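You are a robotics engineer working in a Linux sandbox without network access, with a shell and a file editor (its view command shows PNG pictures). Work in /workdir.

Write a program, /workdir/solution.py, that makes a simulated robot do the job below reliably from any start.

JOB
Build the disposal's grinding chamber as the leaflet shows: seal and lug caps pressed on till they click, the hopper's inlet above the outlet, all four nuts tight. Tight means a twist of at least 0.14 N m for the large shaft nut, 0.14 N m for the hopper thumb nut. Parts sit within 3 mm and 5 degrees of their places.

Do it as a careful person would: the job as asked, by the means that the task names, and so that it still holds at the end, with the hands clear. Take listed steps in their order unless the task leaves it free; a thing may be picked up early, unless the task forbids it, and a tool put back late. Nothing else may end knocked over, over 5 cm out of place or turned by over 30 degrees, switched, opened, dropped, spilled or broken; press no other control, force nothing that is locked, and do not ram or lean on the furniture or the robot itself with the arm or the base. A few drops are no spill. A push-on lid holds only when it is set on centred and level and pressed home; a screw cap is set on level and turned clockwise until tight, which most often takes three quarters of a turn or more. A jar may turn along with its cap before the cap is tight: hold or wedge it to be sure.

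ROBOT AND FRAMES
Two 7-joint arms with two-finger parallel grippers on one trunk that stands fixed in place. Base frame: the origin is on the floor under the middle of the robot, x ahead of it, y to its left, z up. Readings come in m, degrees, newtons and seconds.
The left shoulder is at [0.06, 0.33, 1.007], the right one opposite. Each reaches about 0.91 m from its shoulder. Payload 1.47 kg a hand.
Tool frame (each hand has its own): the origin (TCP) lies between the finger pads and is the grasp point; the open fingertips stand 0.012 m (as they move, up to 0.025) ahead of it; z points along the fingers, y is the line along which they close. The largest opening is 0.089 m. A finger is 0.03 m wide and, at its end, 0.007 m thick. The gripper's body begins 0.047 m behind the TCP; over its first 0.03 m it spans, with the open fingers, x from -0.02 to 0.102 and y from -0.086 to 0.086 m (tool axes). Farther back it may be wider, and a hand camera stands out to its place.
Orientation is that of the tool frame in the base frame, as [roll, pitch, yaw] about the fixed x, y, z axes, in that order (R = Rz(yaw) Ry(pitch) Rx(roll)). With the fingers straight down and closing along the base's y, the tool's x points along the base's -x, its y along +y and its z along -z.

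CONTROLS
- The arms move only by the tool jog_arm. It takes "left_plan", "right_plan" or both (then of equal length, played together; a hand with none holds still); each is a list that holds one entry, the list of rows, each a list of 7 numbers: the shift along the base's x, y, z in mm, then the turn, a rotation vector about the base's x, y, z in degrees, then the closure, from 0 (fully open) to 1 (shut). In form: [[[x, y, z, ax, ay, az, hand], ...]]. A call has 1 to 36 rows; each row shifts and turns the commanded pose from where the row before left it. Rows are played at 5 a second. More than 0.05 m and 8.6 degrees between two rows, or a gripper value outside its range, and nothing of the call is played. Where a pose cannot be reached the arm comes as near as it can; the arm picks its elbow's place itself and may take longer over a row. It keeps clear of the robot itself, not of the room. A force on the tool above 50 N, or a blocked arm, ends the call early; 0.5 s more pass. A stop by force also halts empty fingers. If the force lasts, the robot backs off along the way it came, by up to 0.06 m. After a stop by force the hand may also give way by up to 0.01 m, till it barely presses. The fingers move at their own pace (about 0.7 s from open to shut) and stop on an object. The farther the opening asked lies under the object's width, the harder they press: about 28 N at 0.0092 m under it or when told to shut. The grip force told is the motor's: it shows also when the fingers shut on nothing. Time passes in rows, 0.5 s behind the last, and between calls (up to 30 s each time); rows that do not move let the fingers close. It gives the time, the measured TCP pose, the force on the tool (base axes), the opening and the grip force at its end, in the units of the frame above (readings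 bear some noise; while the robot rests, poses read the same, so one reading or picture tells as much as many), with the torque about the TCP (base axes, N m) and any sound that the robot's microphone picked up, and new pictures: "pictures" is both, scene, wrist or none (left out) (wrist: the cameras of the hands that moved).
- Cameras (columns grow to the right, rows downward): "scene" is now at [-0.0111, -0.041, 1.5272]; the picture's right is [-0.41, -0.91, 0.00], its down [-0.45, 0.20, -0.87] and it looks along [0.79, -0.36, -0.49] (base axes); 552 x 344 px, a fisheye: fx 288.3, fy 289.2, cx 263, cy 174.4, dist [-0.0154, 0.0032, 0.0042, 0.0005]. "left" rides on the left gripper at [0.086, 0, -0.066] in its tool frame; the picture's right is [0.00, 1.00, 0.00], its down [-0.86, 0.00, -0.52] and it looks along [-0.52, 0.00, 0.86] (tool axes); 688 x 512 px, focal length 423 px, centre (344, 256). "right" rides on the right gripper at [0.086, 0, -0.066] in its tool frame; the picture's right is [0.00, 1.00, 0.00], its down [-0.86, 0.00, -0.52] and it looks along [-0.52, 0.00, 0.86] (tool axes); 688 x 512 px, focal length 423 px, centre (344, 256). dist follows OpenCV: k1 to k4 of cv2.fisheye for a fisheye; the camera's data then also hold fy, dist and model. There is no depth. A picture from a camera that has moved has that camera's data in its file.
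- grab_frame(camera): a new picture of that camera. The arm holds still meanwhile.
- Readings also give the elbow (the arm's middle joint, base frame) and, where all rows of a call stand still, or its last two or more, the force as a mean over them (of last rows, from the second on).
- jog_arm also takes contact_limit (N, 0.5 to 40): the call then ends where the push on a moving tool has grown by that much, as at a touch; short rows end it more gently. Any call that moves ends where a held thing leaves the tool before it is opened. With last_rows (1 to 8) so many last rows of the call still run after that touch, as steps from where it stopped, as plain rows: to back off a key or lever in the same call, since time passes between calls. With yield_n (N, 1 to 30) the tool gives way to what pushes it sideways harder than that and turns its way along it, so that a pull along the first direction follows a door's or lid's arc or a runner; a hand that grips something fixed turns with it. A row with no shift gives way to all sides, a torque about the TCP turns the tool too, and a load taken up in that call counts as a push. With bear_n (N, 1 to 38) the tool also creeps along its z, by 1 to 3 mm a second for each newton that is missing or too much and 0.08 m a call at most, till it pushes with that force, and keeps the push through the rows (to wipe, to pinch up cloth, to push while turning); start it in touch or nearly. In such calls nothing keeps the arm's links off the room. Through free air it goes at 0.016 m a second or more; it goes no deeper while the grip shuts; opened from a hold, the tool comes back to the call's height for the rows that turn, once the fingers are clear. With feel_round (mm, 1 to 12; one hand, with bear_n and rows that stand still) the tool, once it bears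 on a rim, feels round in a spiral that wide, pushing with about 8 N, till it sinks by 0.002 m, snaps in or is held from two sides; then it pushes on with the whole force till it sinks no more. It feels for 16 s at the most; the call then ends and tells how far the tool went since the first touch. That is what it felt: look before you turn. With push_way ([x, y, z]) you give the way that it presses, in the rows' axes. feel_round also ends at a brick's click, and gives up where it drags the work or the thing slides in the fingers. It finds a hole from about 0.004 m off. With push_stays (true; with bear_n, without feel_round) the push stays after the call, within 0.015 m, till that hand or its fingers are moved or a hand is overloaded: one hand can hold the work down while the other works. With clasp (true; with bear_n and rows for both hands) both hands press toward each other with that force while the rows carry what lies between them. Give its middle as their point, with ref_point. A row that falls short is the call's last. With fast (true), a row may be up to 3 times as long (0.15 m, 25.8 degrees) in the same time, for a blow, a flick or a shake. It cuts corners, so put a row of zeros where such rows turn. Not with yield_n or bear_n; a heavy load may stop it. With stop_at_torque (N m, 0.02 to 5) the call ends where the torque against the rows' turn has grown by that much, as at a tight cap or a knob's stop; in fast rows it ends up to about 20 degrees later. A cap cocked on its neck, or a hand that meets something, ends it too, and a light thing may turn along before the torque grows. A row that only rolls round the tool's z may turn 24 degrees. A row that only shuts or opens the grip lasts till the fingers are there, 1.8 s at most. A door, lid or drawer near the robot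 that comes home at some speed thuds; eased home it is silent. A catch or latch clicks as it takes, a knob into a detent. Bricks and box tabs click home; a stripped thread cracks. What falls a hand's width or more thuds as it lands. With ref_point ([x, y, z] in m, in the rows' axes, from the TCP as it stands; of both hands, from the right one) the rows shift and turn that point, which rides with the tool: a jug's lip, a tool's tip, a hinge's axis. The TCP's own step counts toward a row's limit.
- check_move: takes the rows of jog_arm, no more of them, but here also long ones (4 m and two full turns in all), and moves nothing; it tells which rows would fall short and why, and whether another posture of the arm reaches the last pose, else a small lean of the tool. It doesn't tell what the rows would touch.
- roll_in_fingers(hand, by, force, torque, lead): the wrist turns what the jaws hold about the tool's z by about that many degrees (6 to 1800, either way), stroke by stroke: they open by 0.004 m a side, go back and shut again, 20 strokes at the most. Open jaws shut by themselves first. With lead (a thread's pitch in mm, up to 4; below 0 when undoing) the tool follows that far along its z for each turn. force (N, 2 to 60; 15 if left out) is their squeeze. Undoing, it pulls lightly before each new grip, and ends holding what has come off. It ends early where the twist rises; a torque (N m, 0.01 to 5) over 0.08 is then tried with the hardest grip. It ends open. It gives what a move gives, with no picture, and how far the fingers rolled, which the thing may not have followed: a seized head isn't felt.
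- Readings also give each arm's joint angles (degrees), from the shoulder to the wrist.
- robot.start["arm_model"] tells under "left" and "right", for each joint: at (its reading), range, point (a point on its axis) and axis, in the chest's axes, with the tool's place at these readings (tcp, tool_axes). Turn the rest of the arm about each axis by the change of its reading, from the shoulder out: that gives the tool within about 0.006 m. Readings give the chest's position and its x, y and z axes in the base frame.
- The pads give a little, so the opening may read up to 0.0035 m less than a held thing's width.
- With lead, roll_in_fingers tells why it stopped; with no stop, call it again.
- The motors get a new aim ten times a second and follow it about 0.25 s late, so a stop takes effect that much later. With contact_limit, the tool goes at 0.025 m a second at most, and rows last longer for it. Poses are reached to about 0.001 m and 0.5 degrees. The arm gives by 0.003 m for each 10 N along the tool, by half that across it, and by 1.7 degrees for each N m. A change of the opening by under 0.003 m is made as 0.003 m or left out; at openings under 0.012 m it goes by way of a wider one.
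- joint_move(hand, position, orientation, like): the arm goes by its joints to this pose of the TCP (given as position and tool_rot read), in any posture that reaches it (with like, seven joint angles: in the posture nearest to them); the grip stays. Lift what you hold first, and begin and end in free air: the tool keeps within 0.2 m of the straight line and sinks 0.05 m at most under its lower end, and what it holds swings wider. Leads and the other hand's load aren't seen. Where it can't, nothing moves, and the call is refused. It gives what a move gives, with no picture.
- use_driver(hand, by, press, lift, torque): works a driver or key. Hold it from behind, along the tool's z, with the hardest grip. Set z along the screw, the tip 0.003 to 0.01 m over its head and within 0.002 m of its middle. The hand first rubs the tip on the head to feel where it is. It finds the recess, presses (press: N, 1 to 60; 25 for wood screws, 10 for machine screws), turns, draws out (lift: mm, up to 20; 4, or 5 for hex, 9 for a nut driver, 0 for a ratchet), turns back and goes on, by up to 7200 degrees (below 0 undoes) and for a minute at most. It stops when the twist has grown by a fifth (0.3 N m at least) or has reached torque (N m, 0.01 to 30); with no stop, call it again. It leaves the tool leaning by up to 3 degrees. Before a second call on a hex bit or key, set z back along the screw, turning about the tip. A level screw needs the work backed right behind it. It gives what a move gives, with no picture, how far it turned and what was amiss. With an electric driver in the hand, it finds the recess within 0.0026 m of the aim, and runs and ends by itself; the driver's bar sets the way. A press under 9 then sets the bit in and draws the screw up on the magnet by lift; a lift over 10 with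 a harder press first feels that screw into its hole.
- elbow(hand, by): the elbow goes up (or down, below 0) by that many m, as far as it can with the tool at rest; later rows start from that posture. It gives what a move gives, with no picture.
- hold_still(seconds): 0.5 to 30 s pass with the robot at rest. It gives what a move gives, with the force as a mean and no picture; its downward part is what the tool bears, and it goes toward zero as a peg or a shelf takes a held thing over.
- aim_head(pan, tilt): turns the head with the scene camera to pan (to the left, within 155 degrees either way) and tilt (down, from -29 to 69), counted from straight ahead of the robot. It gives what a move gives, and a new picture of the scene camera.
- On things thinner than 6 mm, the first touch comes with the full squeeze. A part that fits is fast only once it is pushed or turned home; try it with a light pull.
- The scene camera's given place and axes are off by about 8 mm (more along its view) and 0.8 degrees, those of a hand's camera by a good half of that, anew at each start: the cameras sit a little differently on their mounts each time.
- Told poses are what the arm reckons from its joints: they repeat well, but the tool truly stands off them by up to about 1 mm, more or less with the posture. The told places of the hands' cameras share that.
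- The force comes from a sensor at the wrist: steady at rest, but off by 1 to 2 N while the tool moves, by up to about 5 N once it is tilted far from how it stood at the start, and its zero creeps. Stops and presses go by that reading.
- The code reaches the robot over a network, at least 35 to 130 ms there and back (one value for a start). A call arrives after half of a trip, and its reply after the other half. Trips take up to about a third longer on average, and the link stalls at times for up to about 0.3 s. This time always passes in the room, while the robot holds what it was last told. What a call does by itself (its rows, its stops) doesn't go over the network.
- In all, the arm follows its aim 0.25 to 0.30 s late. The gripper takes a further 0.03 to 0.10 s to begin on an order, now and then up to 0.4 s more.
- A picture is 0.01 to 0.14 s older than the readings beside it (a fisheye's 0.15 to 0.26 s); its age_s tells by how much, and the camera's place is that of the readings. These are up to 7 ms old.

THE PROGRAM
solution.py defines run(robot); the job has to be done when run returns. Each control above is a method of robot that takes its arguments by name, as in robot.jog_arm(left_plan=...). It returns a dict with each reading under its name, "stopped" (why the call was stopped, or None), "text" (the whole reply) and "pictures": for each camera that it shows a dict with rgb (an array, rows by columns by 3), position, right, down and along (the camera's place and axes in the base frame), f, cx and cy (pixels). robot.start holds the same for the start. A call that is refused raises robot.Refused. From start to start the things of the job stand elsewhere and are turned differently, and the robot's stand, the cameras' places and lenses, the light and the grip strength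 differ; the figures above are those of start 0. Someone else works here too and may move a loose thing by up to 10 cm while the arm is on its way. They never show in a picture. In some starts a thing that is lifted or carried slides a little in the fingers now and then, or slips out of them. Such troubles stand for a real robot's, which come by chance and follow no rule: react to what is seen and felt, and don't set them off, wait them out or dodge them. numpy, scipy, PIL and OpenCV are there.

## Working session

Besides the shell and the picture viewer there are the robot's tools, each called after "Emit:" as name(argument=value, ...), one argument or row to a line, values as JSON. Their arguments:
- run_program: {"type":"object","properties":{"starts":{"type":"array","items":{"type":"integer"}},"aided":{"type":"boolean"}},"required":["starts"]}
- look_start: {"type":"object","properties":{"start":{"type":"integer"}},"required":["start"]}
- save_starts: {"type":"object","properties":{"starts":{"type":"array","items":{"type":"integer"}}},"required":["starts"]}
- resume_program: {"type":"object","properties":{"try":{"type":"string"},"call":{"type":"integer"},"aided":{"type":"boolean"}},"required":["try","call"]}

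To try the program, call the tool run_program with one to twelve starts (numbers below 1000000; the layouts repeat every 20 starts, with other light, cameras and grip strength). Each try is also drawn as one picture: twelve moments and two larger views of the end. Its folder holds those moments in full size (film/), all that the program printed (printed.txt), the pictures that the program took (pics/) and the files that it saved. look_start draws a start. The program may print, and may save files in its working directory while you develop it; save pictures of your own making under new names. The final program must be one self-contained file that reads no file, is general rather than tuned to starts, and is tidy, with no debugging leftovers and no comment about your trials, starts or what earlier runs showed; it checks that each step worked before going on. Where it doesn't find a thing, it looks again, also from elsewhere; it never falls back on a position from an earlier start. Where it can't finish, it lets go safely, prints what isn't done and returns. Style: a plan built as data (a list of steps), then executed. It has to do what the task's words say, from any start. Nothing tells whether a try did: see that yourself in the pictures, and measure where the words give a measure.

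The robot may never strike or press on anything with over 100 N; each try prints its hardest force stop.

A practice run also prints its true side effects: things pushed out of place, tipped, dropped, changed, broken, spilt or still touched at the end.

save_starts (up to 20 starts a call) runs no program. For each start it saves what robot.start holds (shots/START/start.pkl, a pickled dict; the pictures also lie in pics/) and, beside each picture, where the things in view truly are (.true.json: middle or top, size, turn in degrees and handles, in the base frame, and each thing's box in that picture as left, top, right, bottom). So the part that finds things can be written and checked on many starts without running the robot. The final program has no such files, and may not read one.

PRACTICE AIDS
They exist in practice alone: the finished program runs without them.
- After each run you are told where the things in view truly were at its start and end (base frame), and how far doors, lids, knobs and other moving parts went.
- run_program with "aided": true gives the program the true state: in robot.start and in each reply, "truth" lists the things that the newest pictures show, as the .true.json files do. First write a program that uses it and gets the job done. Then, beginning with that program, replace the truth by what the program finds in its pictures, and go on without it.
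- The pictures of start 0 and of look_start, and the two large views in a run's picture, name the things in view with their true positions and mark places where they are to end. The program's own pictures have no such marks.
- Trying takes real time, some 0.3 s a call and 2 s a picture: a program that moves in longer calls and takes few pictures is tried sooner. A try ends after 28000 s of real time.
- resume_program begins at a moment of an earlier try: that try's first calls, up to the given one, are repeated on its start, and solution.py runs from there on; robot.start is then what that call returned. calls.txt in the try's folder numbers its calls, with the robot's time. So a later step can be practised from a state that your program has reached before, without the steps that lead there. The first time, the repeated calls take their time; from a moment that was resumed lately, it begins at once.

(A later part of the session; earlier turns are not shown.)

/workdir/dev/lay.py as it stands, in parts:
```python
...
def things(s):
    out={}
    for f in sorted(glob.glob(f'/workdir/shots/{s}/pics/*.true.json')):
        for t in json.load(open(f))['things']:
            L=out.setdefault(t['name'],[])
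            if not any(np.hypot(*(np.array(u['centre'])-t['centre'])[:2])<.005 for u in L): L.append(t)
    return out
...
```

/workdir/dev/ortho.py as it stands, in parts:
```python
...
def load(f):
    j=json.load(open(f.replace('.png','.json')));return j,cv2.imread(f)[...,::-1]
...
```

```bash
cd /workdir && cat dev/m1.py dev/m2.py dev/m3.py dev/m4.py dev/head.py dev/mont.py; cat solution.py | tail -40; python3 dev/lay.py; ls runs/*/pics | head -150 | tr '\n' ' '
```

```text
from eng import *
import pickle
V=[View(f) for f in sorted(glob.glob('/tmp/s4/*.png'))[:14]]
def motor(x):
    m=[Round(x['rf'],-x['hf'],0,draw='tb'),Round(x['rr'],0,x['hr'],x['rri'],draw='tbhl'),Round(x['rc'],0,x['hc']),Round(x['rs'],x['hc'],x['hs'],draw='s'),Round(x['rt'],x['hs'],x['ht']-1,draw='s'),Round(x['rt']-1,x['ht']-1,x['ht'],draw='t')]
    for a in (90,210,330):
        at=(x['R']*np.cos(np.radians(a)),x['R']*np.sin(np.radians(a)))
        m+=[Round(x['rb'],0,x['hb'],at=at),Round(x['rst'],x['hb'],x['hst']-.8,at=at,draw='s'),Round(x['rst']-.8,x['hst']-.8,x['hst'],at=at,draw='t'),
            Slab([(60,-x['e0']),(x['e1'],-x['e2']),(x['e3'],-x['e4']),(x['e3'],x['e4']),(x['e1'],x['e2']),(60,x['e0'])],-x['hf'],0,a)]
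    return m
def build(x):
    m=motor(x);T=frame(Rz(x['yaw']),np.array([x['x'],x['y'],x['z']])*MM);c=calof(x)
    return [(m,T,v,c) for v in V]
x=dict(x=447,y=-23,z=860,yaw=-93,c0=3,c1=2.5,c2=5,c3=-.1,c4=-.1,c5=.1,cf=0,ck=0,rf=70,hf=6,rr=49.5,rri=45,hr=5,rc=9,hc=9,rs=6.4,hs=39,rt=4,ht=51,R=96,rb=10,hb=8,rst=3,hst=27,e0=18,e1=101,e2=9,e3=108,e4=4)
if __name__=='__main__':
    base=['x','y','z','yaw','c0','c1','c2','c3','c4','c5']
    x,e,q=solve(build,x,V,base+['rf','rr','rri','R'],sigs=(8,8,6,6,4,4,3,3));print(e,q,{k:round(float(v),2) for k,v in x.items()})
    x,e,q=solve(build,x,V,[k for k in x if k not in('cf','ck')],sigs=(4,3,3,2,2,1.5,1.5,1,1,1));print(e,q,{k:round(float(v),2) for k,v in x.items()})
    pickle.dump(x,open('/tmp/x.pkl','wb'))
    S=build(x);sheet([S[i] for i in (3,7,10,4,0,13)],'/tmp/a.png',3,660)
from m1 import *
x=pickle.load(open('/tmp/x.pkl','rb'));x.update(rr=48.7,rri=44.7,hr=4)
pr=lambda x:{k:round(float(v),2) for k,v in x.items()}
x,e,q=solve(build,x,V,[k for k in x if k not in('cf','ck')],sigs=(2,1.5,1.5,1,1));print(e,q,pr(x))
x1,e,q=solve(build,x,V,[k for k in x if k not in('ck',)],sigs=(2,1.5,1.5,1,1));print(e,q,pr(x1))
x2,e,q=solve(build,x1,V,[k for k in x],sigs=(2,1.5,1.5,1,1));print(e,q,pr(x2))
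pickle.dump(x2,open('/tmp/x2.pkl','wb'))
for i in range(14):
    y,e,q=solve(lambda x:[build(x)[i]],x2,V,['x','y','z','yaw'],sigs=(1.5,1,1));print(i,round(e,2),round(q,2),[round(y[k]-x2[k],2) for k in ('x','y','z','yaw')])
from eng import *
import pickle,sys
x0=pickle.load(open('/tmp/x2.pkl','rb')); cal=calof(x0)[:6]
R=[View(f) for f in sorted(glob.glob('../runs/006_start1/pics/*right.png'))[1:]]
pr=lambda x:{k:round(float(v),2) for k,v in x.items()}
def fly(x):
    m=[Round(x['r'],0,x['h']),Round(x['rh'],x['h'],x['hh'],x['hole'],draw='tbs')]
    m+=[Slab([(x['fl'],-x['fw']),(x['fl'],x['fw'])][:0]+[(-x['fl'],-x['fw']),(x['fl'],-x['fw'])],x['hh']-.01,x['hh'],t,'t') for t in (0,180)]
    for s in (-1,1): m+=[Round(x['rp'],x['h'],x['hp'],at=(s*x['d'],0),draw='tbs',n=16),Round(x['rq'],x['hp'],x['hq'],at=(s*x['d'],0),draw='ts',n=16)]
    for a in (56,73,90,107,124):
        a=90+(a-90)/17*x['da']
        for s in (-1,1): m.append(Round(x['ro'],x['h']-.01,x['h'],at=(x['Ro']*np.cos(np.radians(a)),s*x['Ro']*np.sin(np.radians(a))),draw='t',n=12))
    return m
ring=lambda x:[Round(x['r'],0,x['h'],x['hole'],draw='tbshl')]
def lug(x): return [Round(x['r'],0,x['h'],x['hole'],draw='tbshl'),Slab([(4,-x['w0']),(x['l'],-x['w1']),(x['l'],x['w1']),(4,x['w0'])],0,x['h'])]
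P={'fly':(fly,R[0:3],dict(x=506,y=-374,yaw=-90,r=47,h=4,rh=14,hh=20,hole=6.8,fl=3.5,fw=5,rp=3.5,hp=13,d=31,rq=2.7,hq=19,da=18.5,ro=2.7,Ro=39)),
 'ring':(ring,R[3:6],dict(x=503,y=-252,r=54,h=36,hole=50)),
 'seal':(ring,R[9:12],dict(x=289,y=-225,r=17.5,h=9,hole=9)),
 'spacer':(ring,R[9:15],dict(x=288,y=-281,r=13,h=10,hole=7)),
 'nut':(ring,R[12:15],dict(x=288,y=-337,r=13,h=12,hole=4.5)),
 'thumb':(ring,R[6:9],dict(x=404,y=-282,r=11,h=12,hole=3.5)),
 'cap':(ring,R[6:9]+R[12:15],dict(x=346,y=-338,r=7.5,h=10,hole=0)),
 'lug':(lug,R[6:12],dict(x=346,y=-281,yaw=-90,r=8.5,h=9,hole=4,w0=6.5,w1=4,l=15.5))}
items=[]
for n,(f,V,x) in P.items():
    x['z']=744
    build=lambda x:[(f(x),frame(Rz(x.get('yaw',0)),np.array([x['x'],x['y'],x['z']])*MM),v,cal) for v in V]
    x,e,q=solve(build,x,V,[k for k in ('x','y','yaw') if k in x],sigs=(6,5,4,3,2))
    x,e,q=solve(build,x,V,[k for k in x if k not in ('fl',) and not(n=='fly' and k=='hole')],sigs=(3,2,2,1.5,1,1));print(n,round(e,2),round(q,2),pr(x))
    items+=build(x)[:2] if n=='fly' else build(x)[1:2]
sheet(items,'/tmp/a.png',3,520)
from eng import *
import m1,pickle
x0=pickle.load(open('/tmp/x2.pkl','rb'))
L=[View(f) for f in sorted(glob.glob('../runs/006_start1/pics/*left.png'))[1:14]]
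pr=lambda x:{k:round(float(v),2) for k,v in x.items()}
m=m1.motor(x0)
x=dict(x=444.8,y=-23.25,z=861,yaw=-93.3,c0=0,c1=0,c2=0,c3=0,c4=0,c5=0)
b=lambda x:[(m,frame(Rz(x['yaw']),np.array([x['x'],x['y'],x['z']])*MM),v,calof(x)) for v in L[10:13]]
x,e,q=solve(b,x,0,['c0','c1','c2'],sigs=(12,10,8,6,4,3))
x,e,q=solve(b,x,0,list(x),sigs=(4,3,2,2,1.5,1,1));print(e,q,pr(x));cal=calof(x)
def hop(x):
    m=[Round(x['rf'],0,x['hf']),Round(x['rb'],x['hf'],x['hb'],draw='tbs'),Round(x['rn'],x['hn'],x['h'],x['hole'],draw='tbsh')]
    m+=[Round(x['rb']+(x['rn']-x['rb'])*(k+1)/5,x['hb'],x['hb']+(x['hn']-x['hb'])*(k+1)/5,draw='') for k in range(4)]
    for a in (90,210,330):
        at=(x['R']*np.cos(np.radians(a)),x['R']*np.sin(np.radians(a)))
        m+=[Round(x['ro'],x['hf']-.01,x['hf'],at=at,draw='t',n=16),Slab([(56,-x['e0']),(x['e1'],-x['e2']),(x['e3'],-x['e4']),(x['e3'],x['e4']),(x['e1'],x['e2']),(56,x['e0'])],0,x['hf'],a)]
    return m
ring=lambda x:[Round(x['r'],0,x['h'],x['hole'],draw='tbshl')]
P={'hop':(hop,L[0:5],dict(x=527,y=247,yaw=-92,z=744,rf=67,hf=5,rb=58,hb=60,rn=40,hn=81,h=105,hole=36,R=92,ro=4,e0=19,e1=96,e2=10.5,e3=103,e4=4.8)),
 'gas':(ring,L[5:10],dict(x=375,y=305,z=752,r=64,h=8,hole=55))}
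items=[]
for n,(f,V,x) in P.items():
    build=lambda x:[(f(x),frame(Rz(x.get('yaw',0)),np.array([x['x'],x['y'],x['z']])*MM),v,cal) for v in V]
    x,e,q=solve(build,x,V,[k for k in ('x','y','yaw') if k in x],sigs=(6,5,4,3,2))
    x,e,q=solve(build,x,V,[k for k in x],sigs=(5,4,4,3,3,2,2,1.5,1,1));print(n,round(e,2),round(q,2),pr(x))
    items+=[build(x)[i] for i in ((0,1,4) if n=='hop' else (0,4))]
sheet(items+b(dict(x=444.8,y=-23.25,z=861,yaw=-93.3,**{f'c{i}':(cal[i]*1000 if i<3 else np.degrees(cal[i])) for i in range(6)}))[:1],'/tmp/a.png',3,600)
import pickle
ST=pickle.load(open('/workdir/shots/1/start.pkl','rb'))
M=np.array([444.8,-23.25,860.9]);my=-93.34
def U(a): return np.array([np.cos(np.radians(a)),np.sin(np.radians(a)),0])
def over(A,p,az,z,tip=1.5):
    A.jm([p[0]/1000,p[1]/1000,1.0],attitude(az,0));A.go([p[0]/1000,p[1]/1000,(M[2]+z+25+tip)/1000]);A.pic();A.show('over')
def leave(A,w,name):
    A.grip(w+8);A.up(60);truth(A.pic(),name);A.go([A.p[0],A.p[1],1.0])
import sys, glob
from PIL import Image, ImageDraw
def mont(files, cols, out, rot=False, scale=1.0, crop=None):
    ims=[]
    for f in files:
        im=Image.open(f).convert('RGB')
        if crop: im=im.crop(crop)
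        if rot: im=im.rotate(180)
        if scale!=1: im=im.resize((int(im.width*scale),int(im.height*scale)),Image.LANCZOS)
        ImageDraw.Draw(im).text((3,3),'/'.join(f.split('/')[-3::2]),fill=(255,255,0))
        ims.append(im)
    w=max(i.width for i in ims);h=max(i.height for i in ims)
    M=Image.new('RGB',(w*cols,h*((len(ims)+cols-1)//cols)))
    for k,i in enumerate(ims): M.paste(i,((k%cols)*w,(k//cols)*h))
    M.save(out)
if __name__=='__main__':
    import argparse
    p=argparse.ArgumentParser();p.add_argument('files',nargs='+');p.add_argument('-c',type=int,default=2);p.add_argument('-r',action='store_true');p.add_argument('-s',type=float,default=1);p.add_argument('-o',default='/tmp/m.png');p.add_argument('-k',default=None)
    a=p.parse_args();mont(a.files,a.c,a.o,a.r,a.s,tuple(map(int,a.k.split(','))) if a.k else None)
    def jm(s,p,R):
        q,e=s.K.ik(frame(R,p),20 if s.h=="right" else 0)
        s.o=s.r.joint_move(hand=s.h,position=[float(v) for v in p],orientation=[float(v) for v in Rot.from_matrix(R).as_euler('xyz',degrees=True)],like=[float(v) for v in q[0]])
        s.p=np.array(p,float);s.R=R
        if s.o['stopped']: s.show('JM');s.sync()
    def jog(s,rows,**kw):
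        rows=np.array(rows,float);s.o=s.r.jog_arm(**{s.h+'_plan':[rows.tolist()]},**kw)
        if s.o['stopped'] or 'bear_n' in kw: s.sync()
        else:
            s.p=s.p+rows[:,:3].sum(0)/1000
            for r in rows: s.R=rot(np.radians(r[3:6]))@s.R
    def go(s,p,R=None,step=30,**kw):
        R=s.R if R is None else R;d=(np.array(p)-s.p)*1000;v=Rot.from_matrix(R@s.R.T).as_rotvec(degrees=True)
        n=int(min(36,max(1,np.ceil(np.linalg.norm(d)/step),np.ceil(np.linalg.norm(v)/8))));s.jog([[*d/n,*v/n,s.g]]*n,**kw)
    def up(s,dz,**kw): s.go(s.p+[0,0,dz/1000],**kw)
    def grip(s,w):
        s.g=float(np.clip(1-w/89,0,1));s.jog([[0]*6+[s.g]])
    def pic(s):
        s.o=s.r.hold_still(seconds=0.5);return s.r.grab_frame(camera=s.h)
    def pick(s,p,az,w,tip=1.5):
        R=attitude(az,0);s.jm([p[0]/1000,p[1]/1000,0.93],R);s.grip(w+12);s.show('open %s'%(w+12));s.go([p[0]/1000,p[1]/1000,(p[2]+tip+25+10)/1000]);s.up(-10,step=4,contact_limit=5);s.grip(0);s.show('grip');s.go([p[0]/1000,p[1]/1000,0.98]);s.show('lifted')
def truth(o,*names):
    for t in o['truth']:
        if any(t['name'].endswith(n) for n in names): print('    ',t['name'],t['centre'],t['yaw'],t['tilt'],t['foot_top_z'])
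def U(a): return np.array([np.cos(np.radians(a)),np.sin(np.radians(a)),0])
def run(robot):
    A=H(robot,'right');L=H(robot,'left');L.jm([.35,.35,1.08],attitude(0,0))
    M=np.array([.716,-.028,.861])-.002*U(-77);R=attitude(22,14)
    tcp=lambda p,R:p-R@[-.010,0,.025]
    A.grip(34);A.jm(tcp(M+[0,0,.09],R),R);truth(A.pic(),'motor');A.go(tcp(M+[0,0,.013],R),step=8,contact_limit=5);A.show('down');A.grip(0);A.show('grip');A.pic()
    for k in range(6):
        A.jog([[-3.5,0,0,0,0,0,1]]*6,pictures='wrist');A.show('pull');truth(A.o,'motor')
    A.grip(34);A.show('open');A.up(90);o=A.pic();truth(o,'motor','tray')
    m=[t for t in o['truth'] if t['name'].endswith('motor')][0];C=np.array([*m['centre'][:2],.74]);a=m['yaw']+180;R=attitude(a,55)
    p=C-.1/np.cos(np.radians(a))*U(0)+[0,0,.016]-.03*U(a);A.grip(70)
    A.jm(p-R@[0,0,.018]+[-.03,0,.14],R);A.pic();A.go(p-R@[0,0,.018],step=8,contact_limit=5);A.show('before');A.pic()
    A.go(A.p+.04*U(a),step=3,contact_limit=4);A.show('touch')
    for k in range(6):
        A.jog([[3.5,0,0,0,0,0,A.g]]*6,pictures='wrist');A.show('push');truth(A.o,'motor')
    A.go(A.p+[-.06,0,.03]);A.up(150);truth(A.pic(),'motor','tray')
 0 [ 0.667 -0.132]  -97 762/638 studs 843/722 684/637 768/565 hop 708/833 dyaw   -7 gas 546/749 fly 1079/743 ring 980/713 tray [0.684, -0.412] -83.0 elb [ 0.07 -0.25  1.29]
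 1 [ 0.447 -0.023]  -93 523/493 studs 597/566 438/520 546/407 hop 472/741 dyaw   -1 gas 315/708 fly 833/448 ring 731/449 tray [0.406, -0.31] -90.0 elb [ 0.   -0.19  1.26]
 2 [0.673 0.006]  -89 693/699 studs 775/781 616/701 697/623 hop 712/915 dyaw   -2 gas 554/833 fly 996/726 ring 904/715 tray [0] None elb [-0.01 -0.15  1.23]
 3 [ 0.679 -0.068]  -95 735/672 studs 818/754 659/675 738/596 hop 741/892 dyaw    1 gas 586/825 fly 1045/738 ring 956/726 tray [0.692, -0.353] -88.0 elb [ 0.03 -0.21  1.28]
 4 [ 0.673 -0.076]  103 735/663 studs 675/573 825/701 714/725 hop 765/904 dyaw -164 gas 607/826 fly 1082/770 ring 1007/773 tray [0] None elb [-0.01 -0.39  1.29]
 5 [ 0.618 -0.117]   -8 714/597 studs 672/646 674/505 806/649 hop 736/845 dyaw   86 gas 577/767 fly 1079/744 ring 982/717 tray [0] None elb [-0.02 -0.15  1.23]
 6 [ 0.519 -0.472]  -54 924/480 studs 918/540 851/389 1008/523 hop 1021/745 dyaw   73 gas 864/659 fly 1162/555 ring 1101/538 tray [0.343, -0.674] -134.0 elb [ 0.04 -0.2   1.27]
 7 [ 0.612 -0.135]    9 721/585 studs 654/608 710/499 809/658 hop 718/831 dyaw   99 gas 557/744 fly 1094/751 ring 1004/732 tray [0] None elb [-0.02 -0.14  1.22]
 8 [ 0.454 -0.006]  -92 517/510 studs 592/582 433/535 539/423 hop 454/723 dyaw    5 gas 299/706 fly 869/484 ring 755/470 tray [0.432, -0.325] -89.0 elb [ 0.03 -0.21  1.28]
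 9 [ 0.733 -0.107]  -85 802/708 studs 876/798 717/688 820/649 hop 762/876 dyaw    4 gas 601/783 fly 1116/783 ring 1018/751 tray [0.722, -0.427] -83.0 elb [ 0.07 -0.26  1.3 ]
10 [ 0.688 -0.076]  -96 747/677 studs 830/759 672/680 748/601 hop 730/885 dyaw  -11 gas 568/791 fly 1030/723 ring 946/720 tray [0.681, -0.341] -92.0 elb [-0.01 -0.39  1.29]
11 [ 0.663 -0.014] -107 694/680 studs 784/749 635/709 672/592 hop 693/893 dyaw  -19 gas 535/817 fly 1043/728 ring 948/720 tray [0] None elb [ 0.03 -0.18  1.26]
12 [ 0.687 -0.078]  -12 748/675 studs 720/731 693/583 839/720 hop 757/917 dyaw   73 gas 596/822 fly 1064/760 ring 981/754 tray [0.717, -0.353] -91.0 elb [ 0.03 -0.18  1.26]
13 [ 0.7  -0.02]   17 729/711 studs 666/730 712/626 818/784 hop 750/945 dyaw  103 gas 592/859 fly 1023/762 ring 940/761 tray [0] None elb [-0.03 -0.36  1.29]
14 [ 0.716 -0.028] -167 747/722 studs 811/709 781/810 657/656 hop 717/919 dyaw  -86 gas 556/822 fly 982/700 ring 896/700 tray [0.659, -0.298] -89.0 elb [ 0.07 -0.2   1.27]
15 [ 0.677 -0.06 ]    8 729/673 studs 674/703 704/584 820/740 hop 702/860 dyaw   98 gas 542/781 fly 1012/691 ring 934/705 tray [0.666, -0.337] -93.0 elb [ 0.03 -0.18  1.26]
16 [ 0.433 -0.011]   75 505/490 studs 425/445 585/458 517/582 hop 462/731 dyaw  168 gas 306/704 fly 854/467 ring 749/459 tray [0.421, -0.328] -88.0 elb [ 0.09 -0.31  1.3 ]
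17 [ 0.683 -0.034]   86 721/689 studs 640/611 799/696 733/770 hop 784/948 dyaw  177 gas 626/866 fly 1059/774 ring 971/764 tray [0] None elb [-0.   -0.15  1.23]
18 [ 0.661 -0.132]  -90 758/632 studs 832/720 673/620 775/567 hop 725/838 dyaw   -5 gas 564/740 fly 1070/733 ring 979/716 tray [0] None elb [ 0.02 -0.21  1.28]
19 [ 0.633 -0.129]  -77 734/607 studs 794/698 643/576 772/557 hop 680/816 dyaw    6 gas 518/719 fly 1048/674 ring 957/657 tray [0.619, -0.42] -92.0 elb [ 0.07 -0.25  1.29]
{'grinding chamber leaflet', 'hopper thumb nut', 'flywheel', 'swivel lug', 'grind ring', 'hopper', 'lug cap', 'shaft seal', 'large shaft nut', 'hopper tray', 'body gasket', 'flywheel tray', 'compact disposal motor', 'shaft spacer'}
runs/002_start1/pics: 000_left.json 000_left.png 000_right.json 000_right.png 000_scene.json 000_scene.png 001_scene.json 001_scene.png 004_right.json 004_right.png  runs/003_start1/pics: 000_left.json 000_left.png 000_right.json 000_right.png 000_scene.json 000_scene.png 003_right.json 003_right.png 006_right.json 006_right.png 008_right.json 008_right.png 010_right.json 010_right.png 012_right.json 012_right.png 015_right.json 015_right.png 017_right.json 017_right.png 021_right.json 021_right.png 023_right.json 023_right.png 026_right.json 026_right.png 028_right.json 028_right.png 031_right.json 031_right.png 035_right.json 035_right.png 037_right.json 037_right.png 039_right.json 039_right.png 041_right.json 041_right.png 044_right.json 044_right.png 046_right.json 046_right.png 048_right.json 048_right.png 051_right.json 051_right.png 053_right.json 053_right.png 055_right.json 055_right.png 059_left.json 059_left.png 061_left.json 061_left.png 064_left.json 064_left.png 066_left.json 066_left.png 068_left.json 068_left.png 071_left.json 071_left.png  runs/004_start1/pics: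 000_left.json 000_left.png 000_right.json 000_right.png 000_scene.json 000_scene.png 029_right.json 029_right.png 033_right.json 033_right.png 037_right.json 037_right.png 040_right.json 040_right.png 044_right.json 044_right.png 047_right.json 047_right.png 051_right.json 051_right.png 055_right.json 055_right.png 058_right.json 058_right.png 062_right.json 062_right.png 065_right.json 065_right.png 069_right.json 069_right.png 072_right.json 072_right.png 076_right.json 076_right.png 081_right.json 081_right.png 084_right.json 084_right.png 088_right.json 088_right.png 092_right.json 092_right.png 095_right.json 095_right.png 099_right.json 099_right.png 103_right.json 103_right.png 106_right.json 106_right.png 110_right.json 110_right.png 113_right.json 113_right.png 117_right.json 117_right.png 121_right.json 121_right.png 124_right.json 124_right.png 128_right.json 128_right.png 131_right.json 131_right.png  runs/005_start0/pics: 000_left.json 000_left.png 000_right.json 000_right.png 000_scene.json 000_scene.png 001_scene.json 
```

View /workdir/start0/pics/000_scene.png

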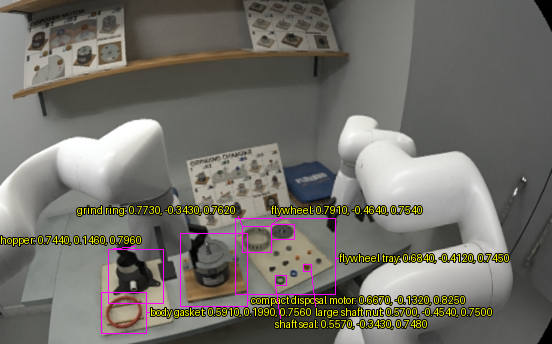

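```bash
cd /workdir && ls runs/006_start1/pics/*.png runs/005_start0/pics/*.png runs/005_start6/pics/*.png runs/008_start*/pics/*.png runs/014_start14/pics/*.png | sed 's/runs.//; s/pics.//' | tr '\n' ' '; python3 dev/mont.py shots/{0,3,6,8,13,17}/pics/000_scene.png -c 3 -s 1.15
```

```text
005_start0/000_left.png 005_start0/000_right.png 005_start0/000_scene.png 005_start0/001_scene.png 005_start0/002_scene.png 005_start0/003_scene.png 005_start0/004_scene.png 005_start6/000_left.png 005_start6/000_right.png 005_start6/000_scene.png 005_start6/001_scene.png 005_start6/002_scene.png 005_start6/003_scene.png 005_start6/004_scene.png 006_start1/000_left.png 006_start1/000_right.png 006_start1/000_scene.png 006_start1/055_right.png 006_start1/059_right.png 006_start1/063_right.png 006_start1/066_right.png 006_start1/070_right.png 006_start1/074_right.png 006_start1/077_right.png 006_start1/081_right.png 006_start1/085_right.png 006_start1/088_right.png 006_start1/092_right.png 006_start1/096_right.png 006_start1/099_right.png 006_start1/103_right.png 006_start1/107_right.png 006_start1/131_left.png 006_start1/134_left.png 006_start1/138_left.png 006_start1/141_left.png 006_start1/145_left.png 006_start1/149_left.png 006_start1/152_left.png 006_start1/155_left.png 006_start1/159_left.png 006_start1/162_left.png 006_start1/165_left.png 006_start1/169_left.png 006_start1/172_left.png 006_start1/178_left.png 006_start1/180_left.png 006_start1/183_left.png 008_start0/000_left.png 008_start0/000_right.png 008_start0/000_scene.png 008_start0/001_scene.png 008_start0/002_scene.png 008_start0/003_scene.png 008_start0/004_scene.png 008_start0/005_scene.png 008_start1/000_left.png 008_start1/000_right.png 008_start1/000_scene.png 008_start1/001_scene.png 008_start1/002_scene.png 008_start1/003_scene.png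 008_start1/004_scene.png 008_start1/005_scene.png 008_start6/000_left.png 008_start6/000_right.png 008_start6/000_scene.png 008_start6/001_scene.png 008_start6/002_scene.png 008_start6/003_scene.png 008_start6/004_scene.png 008_start6/005_scene.png 008_start8/000_left.png 008_start8/000_right.png 008_start8/000_scene.png 008_start8/001_scene.png 008_start8/002_scene.png 008_start8/003_scene.png 008_start8/004_scene.png 008_start8/005_scene.png 014_start14/000_left.png 014_start14/000_right.png 014_start14/000_scene.png 014_start14/006_right.png 014_start14/011_right.png 014_start14/012_right.png 014_start14/013_right.png 014_start14/014_right.png 014_start14/016_right.png 014_start14/017_right.png 014_start14/018_right.png 014_start14/023_right.png 014_start14/028_right.png 014_start14/032_right.png 014_start14/034_right.png 014_start14/036_right.png 014_start14/037_right.png 014_start14/038_right.png 014_start14/040_right.png 014_start14/041_right.png 014_start14/046_right.png 
```

View /tmp/m.png

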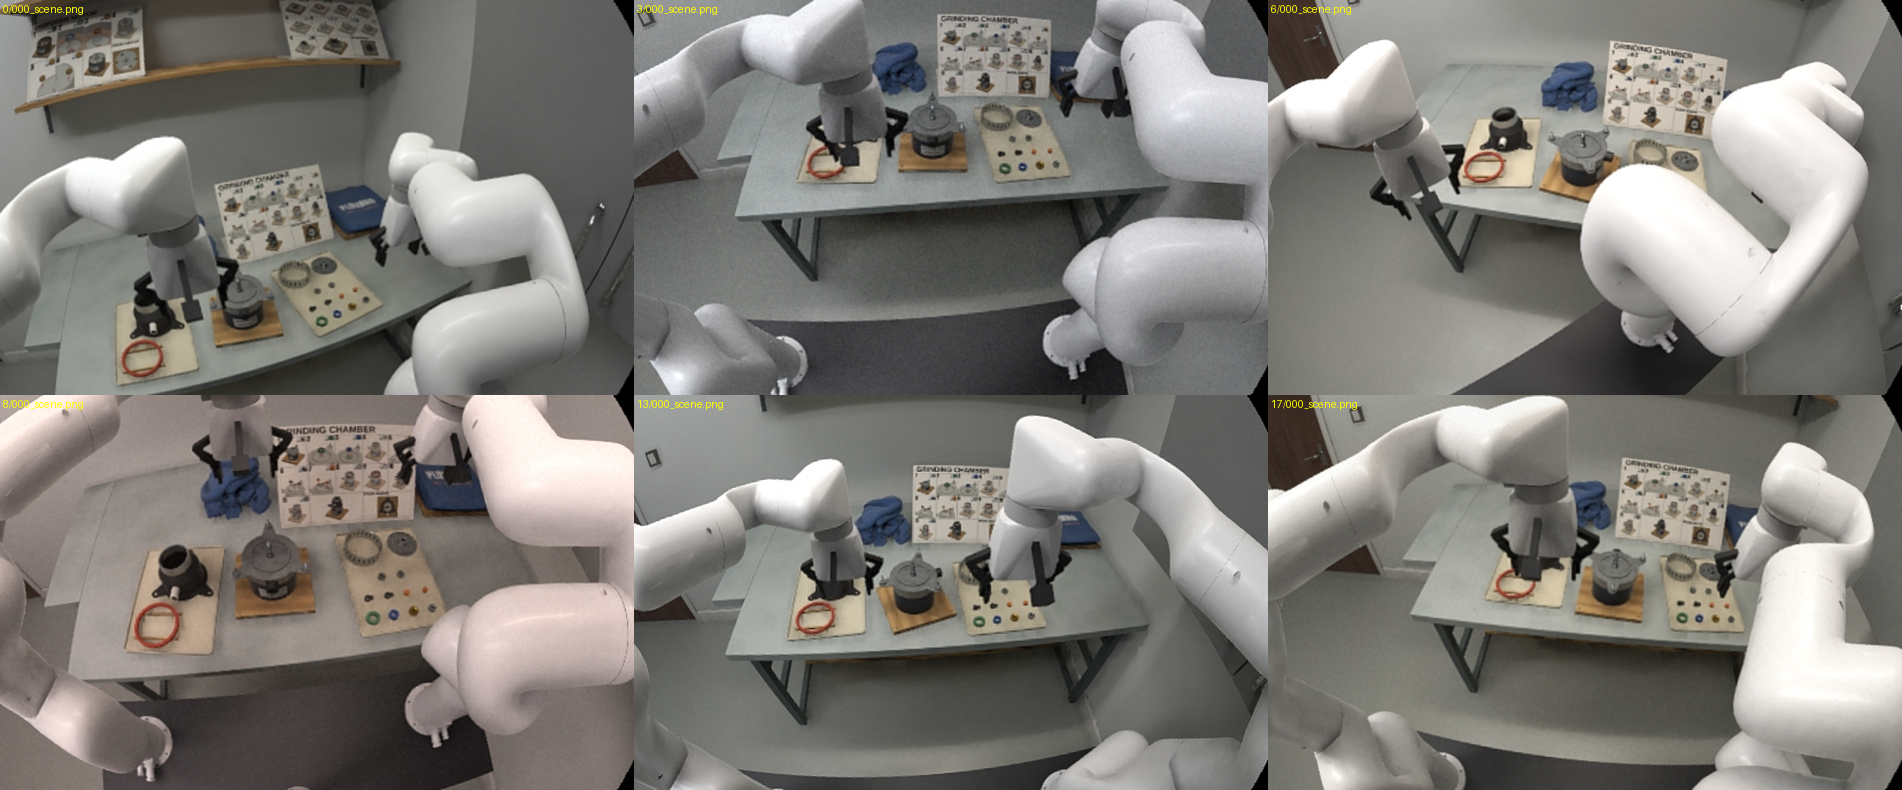

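```bash
cd /workdir && python3 dev/mont.py runs/014_start14/pics/{006,023,028,032,041,046}_right.png -c 3 -s 0.9 -o /tmp/m.png; python3 dev/mont.py runs/006_start1/pics/{055,059,070,081,092,103}_right.png runs/006_start1/pics/{131,149,169}_left.png -c 3 -s 0.9 -o /tmp/m2.png
```

```text
(no output)
```

View /tmp/m.png

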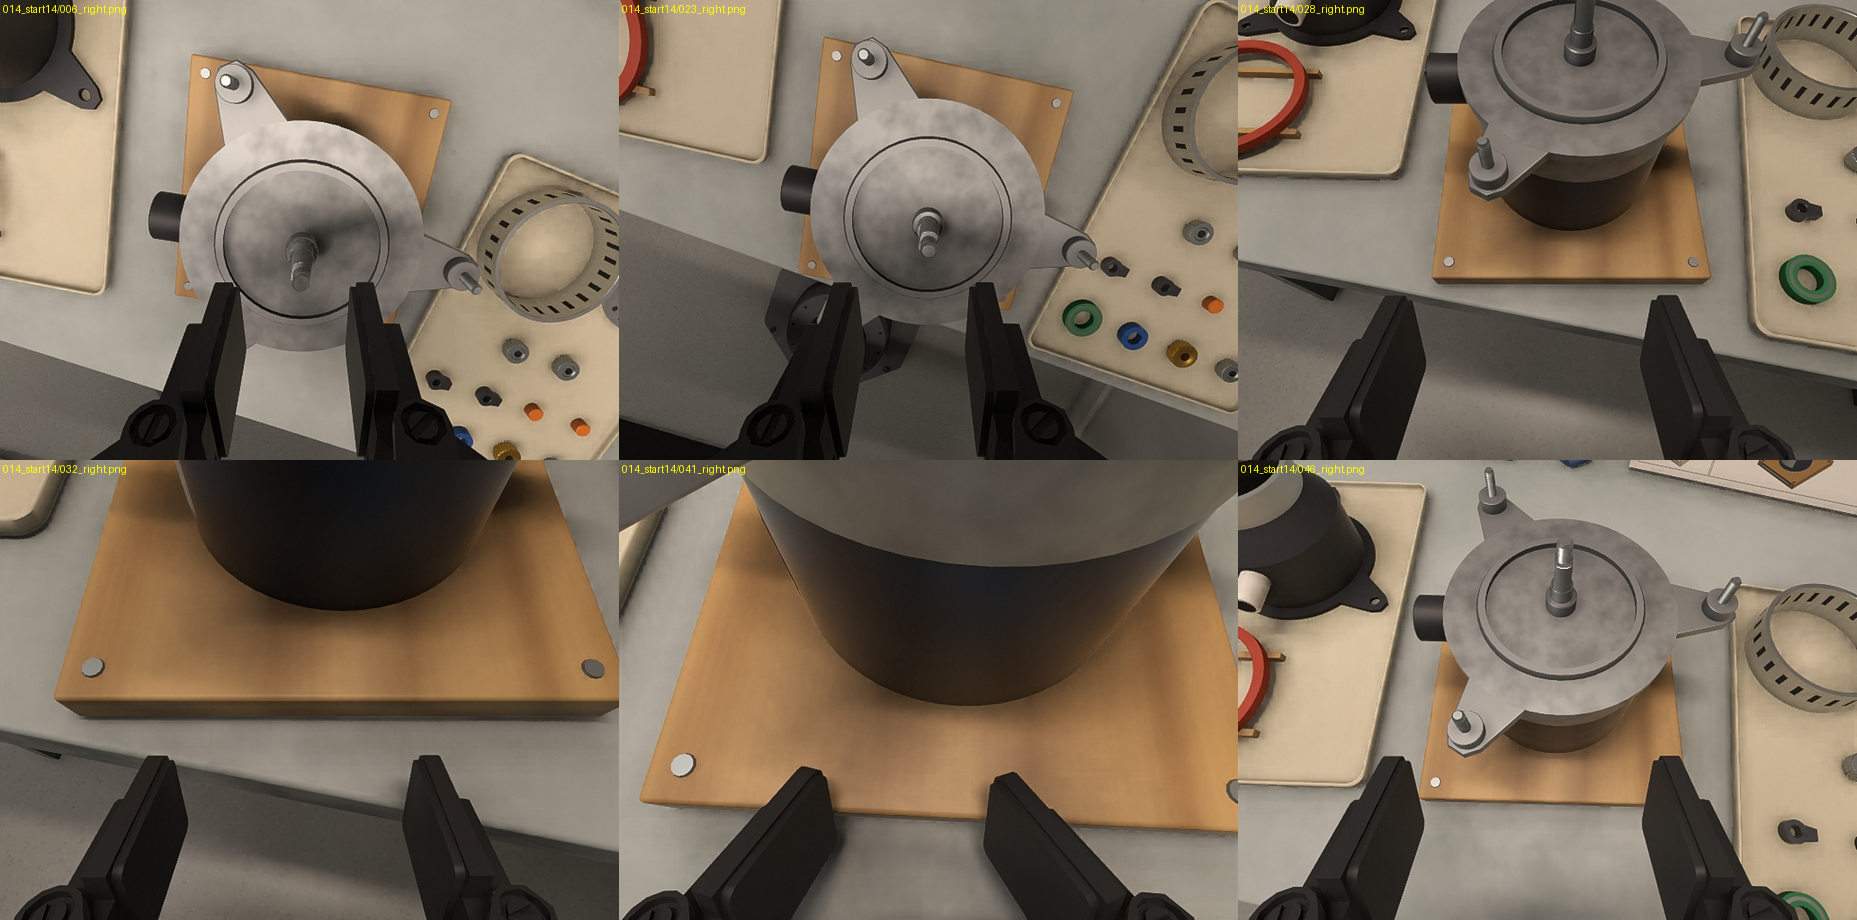

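View /tmp/m2.png

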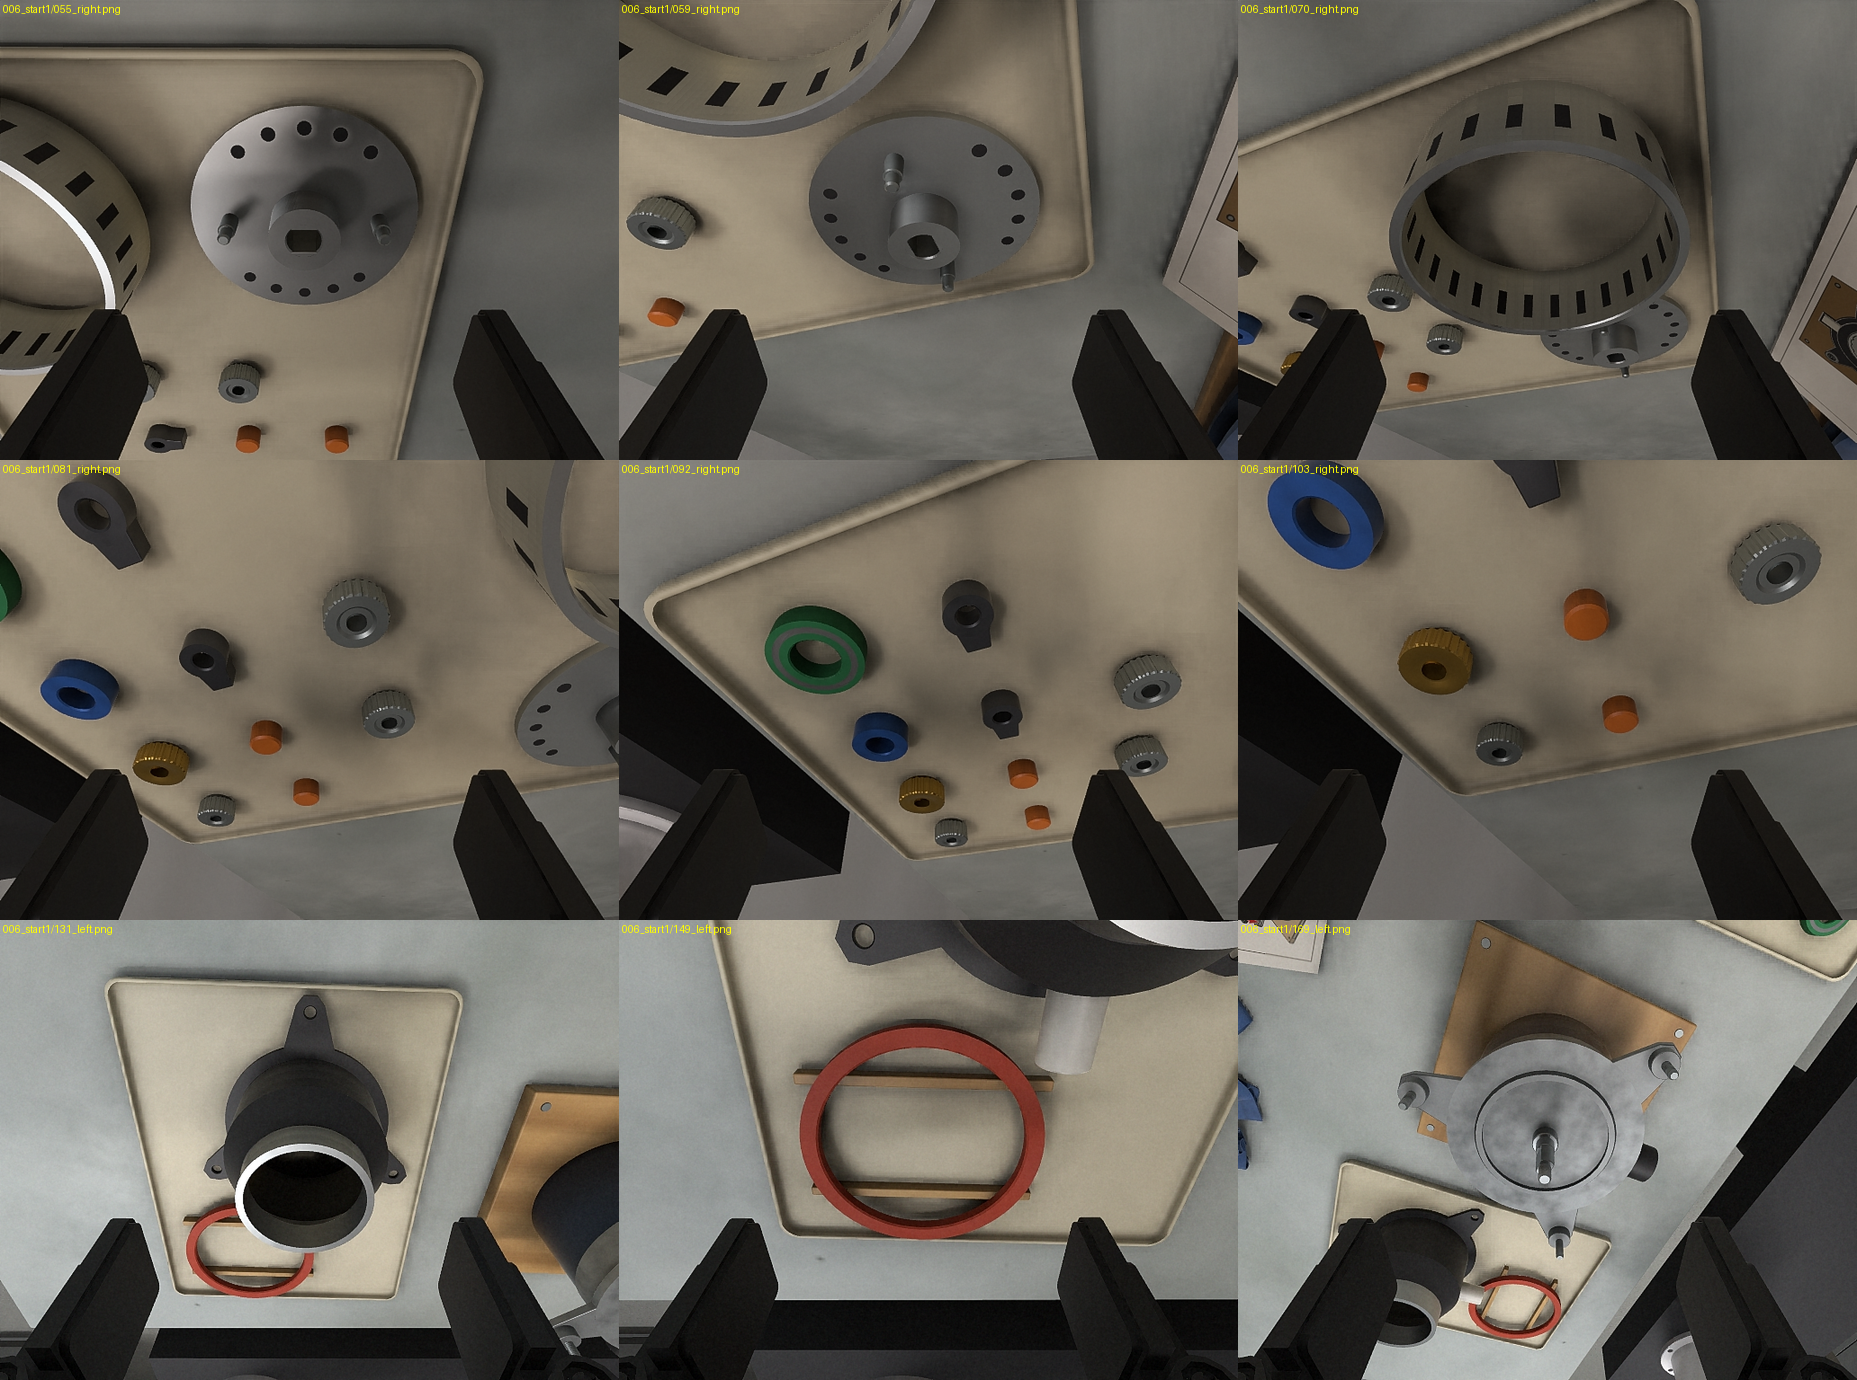

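```bash
cd /workdir && python3 - <<'E'
import sys;sys.path.insert(0,'dev')
from lay import *
for s in (1,8,0,14):
    T=things(s)
    for n,L in T.items():
        if s==1 or 'tray' in n or 'leaflet' in n:
            for t in L[:1]: print(s,{k:v for k,v in t.items() if k not in('box',)})
import pickle
for s in range(20):
    st=pickle.load(open(f'shots/{s}/start.pkl','rb'));print(s,st['head pan, tilt'],st['left_position'],st['right_position'],st['left_tool_rot'],st['right_tool_rot'],[round(v) for v in st['right_joint angles']])
print(st.keys());print(st['pictures']['scene'].keys(),st['pictures']['left'].keys())
E
```

```text
1 {'name': 'compact disposal motor', 'centre': [0.447, -0.023, 0.825], 'size': [0.2, 0.203, 0.171], 'yaw': -93.0, 'tilt': 0, 'foot_top_z': [0.74, 0.911]}
1 {'name': 'shaft spacer', 'centre': [0.288, -0.281, 0.749], 'size': [0.026, 0.025, 0.01], 'yaw': -90.0, 'tilt': 0, 'foot_top_z': [0.744, 0.754]}
1 {'name': 'flywheel', 'centre': [0.506, -0.374, 0.754], 'size': [0.094, 0.094, 0.02], 'yaw': -90.0, 'tilt': 0, 'foot_top_z': [0.744, 0.764]}
1 {'name': 'swivel lug', 'centre': [0.347, -0.229, 0.748], 'size': [0.024, 0.017, 0.009], 'yaw': -90.0, 'tilt': 0, 'foot_top_z': [0.744, 0.753]}
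1 {'name': 'grind ring', 'centre': [0.503, -0.252, 0.762], 'size': [0.108, 0.108, 0.036], 'yaw': -90.0, 'tilt': 0, 'foot_top_z': [0.744, 0.78]}
1 {'name': 'body gasket', 'centre': [0.375, 0.305, 0.756], 'size': [0.128, 0.128, 0.008], 'yaw': -92.0, 'tilt': 0, 'foot_top_z': [0.752, 0.76]}
1 {'name': 'hopper', 'centre': [0.525, 0.247, 0.796], 'size': [0.183, 0.188, 0.105], 'yaw': -92.0, 'tilt': 0, 'foot_top_z': [0.744, 0.849]}
1 {'name': 'shaft seal', 'centre': [0.289, -0.225, 0.748], 'size': [0.036, 0.034, 0.009], 'yaw': -90.0, 'tilt': 0, 'foot_top_z': [0.744, 0.753]}
1 {'name': 'large shaft nut', 'centre': [0.288, -0.337, 0.75], 'size': [0.026, 0.025, 0.012], 'yaw': -90.0, 'tilt': 0, 'foot_top_z': [0.744, 0.756]}
1 {'name': 'lug cap', 'centre': [0.346, -0.338, 0.749], 'size': [0.015, 0.015, 0.01], 'yaw': -90.0, 'tilt': 0, 'foot_top_z': [0.744, 0.754]}
1 {'name': 'hopper thumb nut', 'centre': [0.288, -0.393, 0.75], 'size': [0.022, 0.021, 0.012], 'yaw': -90.0, 'tilt': 0, 'foot_top_z': [0.744, 0.756]}
1 {'name': 'flywheel tray', 'centre': [0.406, -0.31, 0.745], 'size': [0.25, 0.33, 0.011], 'yaw': -90.0, 'tilt': 0, 'foot_top_z': [0.74, 0.751]}
8 {'name': 'flywheel tray', 'centre': [0.432, -0.325, 0.745], 'size': [0.25, 0.33, 0.011], 'yaw': -89.0, 'tilt': 0, 'foot_top_z': [0.74, 0.751]}
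0 {'name': 'flywheel tray', 'centre': [0.684, -0.412, 0.745], 'size': [0.25, 0.33, 0.011], 'yaw': -83.0, 'tilt': 0, 'foot_top_z': [0.74, 0.751]}
14 {'name': 'flywheel tray', 'centre': [0.659, -0.298, 0.745], 'size': [0.25, 0.33, 0.011], 'yaw': -89.0, 'tilt': 0, 'foot_top_z': [0.74, 0.751]}
0 [-24.2, 29.6] [0.3913, -0.0114, 1.1213] [0.4377, -0.4669, 1.0566] [-180.0, 0.0, -180.0] [-180.0, 0.1, -179.9] [-71, -22, 43, 117, 15, 79, 147]
1 [3.9, 59.3] [0.4621, 0.025, 1.089] [0.4005, -0.3457, 1.0489] [-180.0, 0.0, 180.0] [-180.0, 0.1, -179.9] [-56, -38, 39, 128, 23, 84, 154]
2 [-10.2, 58.1] [0.3815, 0.0896, 1.1024] [0.3716, -0.2762, 1.117] [180.0, 0.0, -179.9] [-180.0, -0.1, 180.0] [-60, -48, 40, 118, 29, 101, 156]
3 [-4.9, 55.4] [0.3829, 0.0833, 1.0605] [0.4259, -0.3509, 1.103] [179.9, -0.1, -180.0] [180.0, 0.0, 180.0] [-60, -31, 42, 115, 20, 90, 157]
4 [1.8, 45.2] [0.3809, 0.0906, 1.1097] [0.3892, -0.2502, 1.0697] [180.0, 0.0, 180.0] [-180.0, 0.0, 180.0] [33, -28, -15, 126, -7, 82, -159]
5 [-10.5, 45.6] [0.4627, 0.0159, 1.0564] [0.3552, -0.2969, 1.1099] [-180.0, 0.0, -179.9] [180.0, 0.0, -179.9] [-56, -49, 36, 122, 27, 99, 154]
6 [-34.7, 51.6] [0.3896, -0.0463, 1.0728] [0.066, -0.6235, 1.0328] [180.0, 0.2, -180.0] [180.0, 0.0, -180.0] [-84, -37, -4, 138, -2, 78, 94]
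7 [-11.9, 56.6] [0.4599, 0.0537, 1.043] [0.3537, -0.2985, 1.0987] [-179.9, 0.1, -179.8] [179.9, 0.0, -179.9] [-59, -52, 37, 124, 29, 100, 152]
8 [-6.9, 59.2] [0.4623, 0.0209, 1.1088] [0.4335, -0.3261, 1.0966] [-179.9, 0.1, -180.0] [-179.9, 0.0, 179.9] [-58, -31, 43, 115, 21, 89, 161]
9 [-13.7, 55.8] [0.4628, 0.0062, 1.0238] [0.46, -0.425, 1.0596] [179.9, -0.1, -179.8] [179.9, 0.0, 180.0] [-66, -20, 44, 115, 14, 79, 154]
10 [-14.5, 59.4] [0.3868, 0.0587, 1.0995] [0.3925, -0.2465, 1.0639] [180.0, 0.0, -180.0] [-179.9, 0.0, 180.0] [33, -28, -15, 126, -7, 81, -159]
11 [-8.5, 56.8] [0.4606, 0.0493, 1.0028] [0.4355, -0.3093, 1.0594] [180.0, 0.0, -179.8] [180.0, 0.0, -179.9] [-64, -36, 50, 120, 27, 86, 158]
12 [12.8, 63.6] [0.4596, 0.0558, 1.0034] [0.4412, -0.3008, 1.0258] [-179.9, 0.1, 180.0] [180.0, 0.0, -179.9] [-64, -37, 54, 124, 29, 81, 158]
13 [-5.0, 46.2] [0.4872, 0.1244, 1.0262] [0.3468, -0.1817, 1.1321] [-180.0, 0.0, -179.9] [-180.0, 0.0, -180.0] [21, -28, 4, 116, 2, 92, -155]
14 [3.1, 57.0] [0.4597, 0.0549, 1.0021] [0.4724, -0.345, 1.0355] [179.9, 0.0, 179.9] [-180.0, 0.1, -180.0] [-75, -30, 59, 118, 26, 80, 155]
15 [-23.2, 35.4] [0.3826, 0.0823, 1.1158] [0.4415, -0.3019, 1.0443] [180.0, 0.0, -179.9] [180.0, 0.0, -180.0] [-64, -36, 52, 122, 28, 83, 159]
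16 [19.8, 68.8] [0.4908, 0.0177, 1.0405] [0.4941, -0.4459, 1.031] [179.9, 0.1, 180.0] [180.0, 0.0, -180.0] [-57, -8, 40, 113, 5, 73, 161]
17 [6.2, 47.9] [0.3772, 0.1049, 1.1281] [0.383, -0.2597, 1.1131] [-180.0, 0.0, -179.9] [180.0, 0.0, -180.0] [-60, -48, 43, 117, 31, 100, 158]
18 [9.6, 58.0] [0.4611, 0.0357, 1.0018] [0.4136, -0.3756, 1.0399] [180.0, 0.0, 179.9] [-180.0, 0.1, -180.0] [-58, -33, 39, 127, 20, 80, 153]
19 [0.5, 44.0] [0.3906, -0.022, 1.1112] [0.4417, -0.4314, 1.1296] [179.9, 0.1, -180.0] [-180.0, 0.0, -179.9] [-68, -22, 42, 105, 14, 91, 152]
dict_keys(['stopped', 'text', 'clock', 'left_position', 'left_tool_rot', 'left_force', 'left_moment', 'left_opening', 'left_finger_force', 'left_joint angles', 'left_elbow', 'right_position', 'right_tool_rot', 'right_force', 'right_moment', 'right_opening', 'right_finger_force', 'right_joint angles', 'right_elbow', 'chest position', 'chest axes', 'head pan, tilt', 'pictures', 'arm_model'])
dict_keys(['position', 'right', 'down', 'along', 'f', 'cx', 'cy', 'fy', 'dist', 'model', 'age_s', 'rgb']) dict_keys(['position', 'right', 'down', 'along', 'f', 'cx', 'cy', 'age_s', 'rgb'])
```

```bash
cd /workdir && python3 dev/mont.py runs/008_start{0,6,8}/pics/00{1,2,3,5}_scene.png -c 4 -s 0.85; cat runs/008_start6/calls.txt | cut -c1-260; tail -8 runs/014_start14/printed.txt | cut -c1-200
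```

```text
1 2.1 s aim_head
2 3.7 s aim_head
3 5.2 s aim_head
4 6.9 s aim_head
5 8.5 s aim_head
     compact disposal motor [0.643, -0.021, 0.825] -170.0 0 [0.74, 0.911]
push 57.4 [557.7, -25.6, 769.6] [-179.3, -53.8, 11.9] F [-18.0, 0.5, 11.7] M [0.27, 0.12, 0.24] 72.5 10.9  ['stops so far: 1, the hardest at 50 N']
     compact disposal motor [0.667, -0.021, 0.825] -170.0 0 [0.74, 0.911]
push 59.8 [573.9, -25.1, 768.9] [-179.3, -53.4, 12.0] F [-25.5, -1.8, 14.3] M [0.19, 0.16, 0.15] 75.1 17.7  ['stops so far: 1, the hardest at 50 N']
     compact disposal motor [0.681, -0.022, 0.825] -170.0 0 [0.74, 0.911]
     compact disposal motor [0.681, -0.022, 0.825] -170.0 0 [0.74, 0.911]
     flywheel tray [0.659, -0.298, 0.745] -89.0 0 [0.74, 0.751]
     hopper tray [0.708, 0.258, 0.746] -81.0 0 [0.74, 0.752]
```

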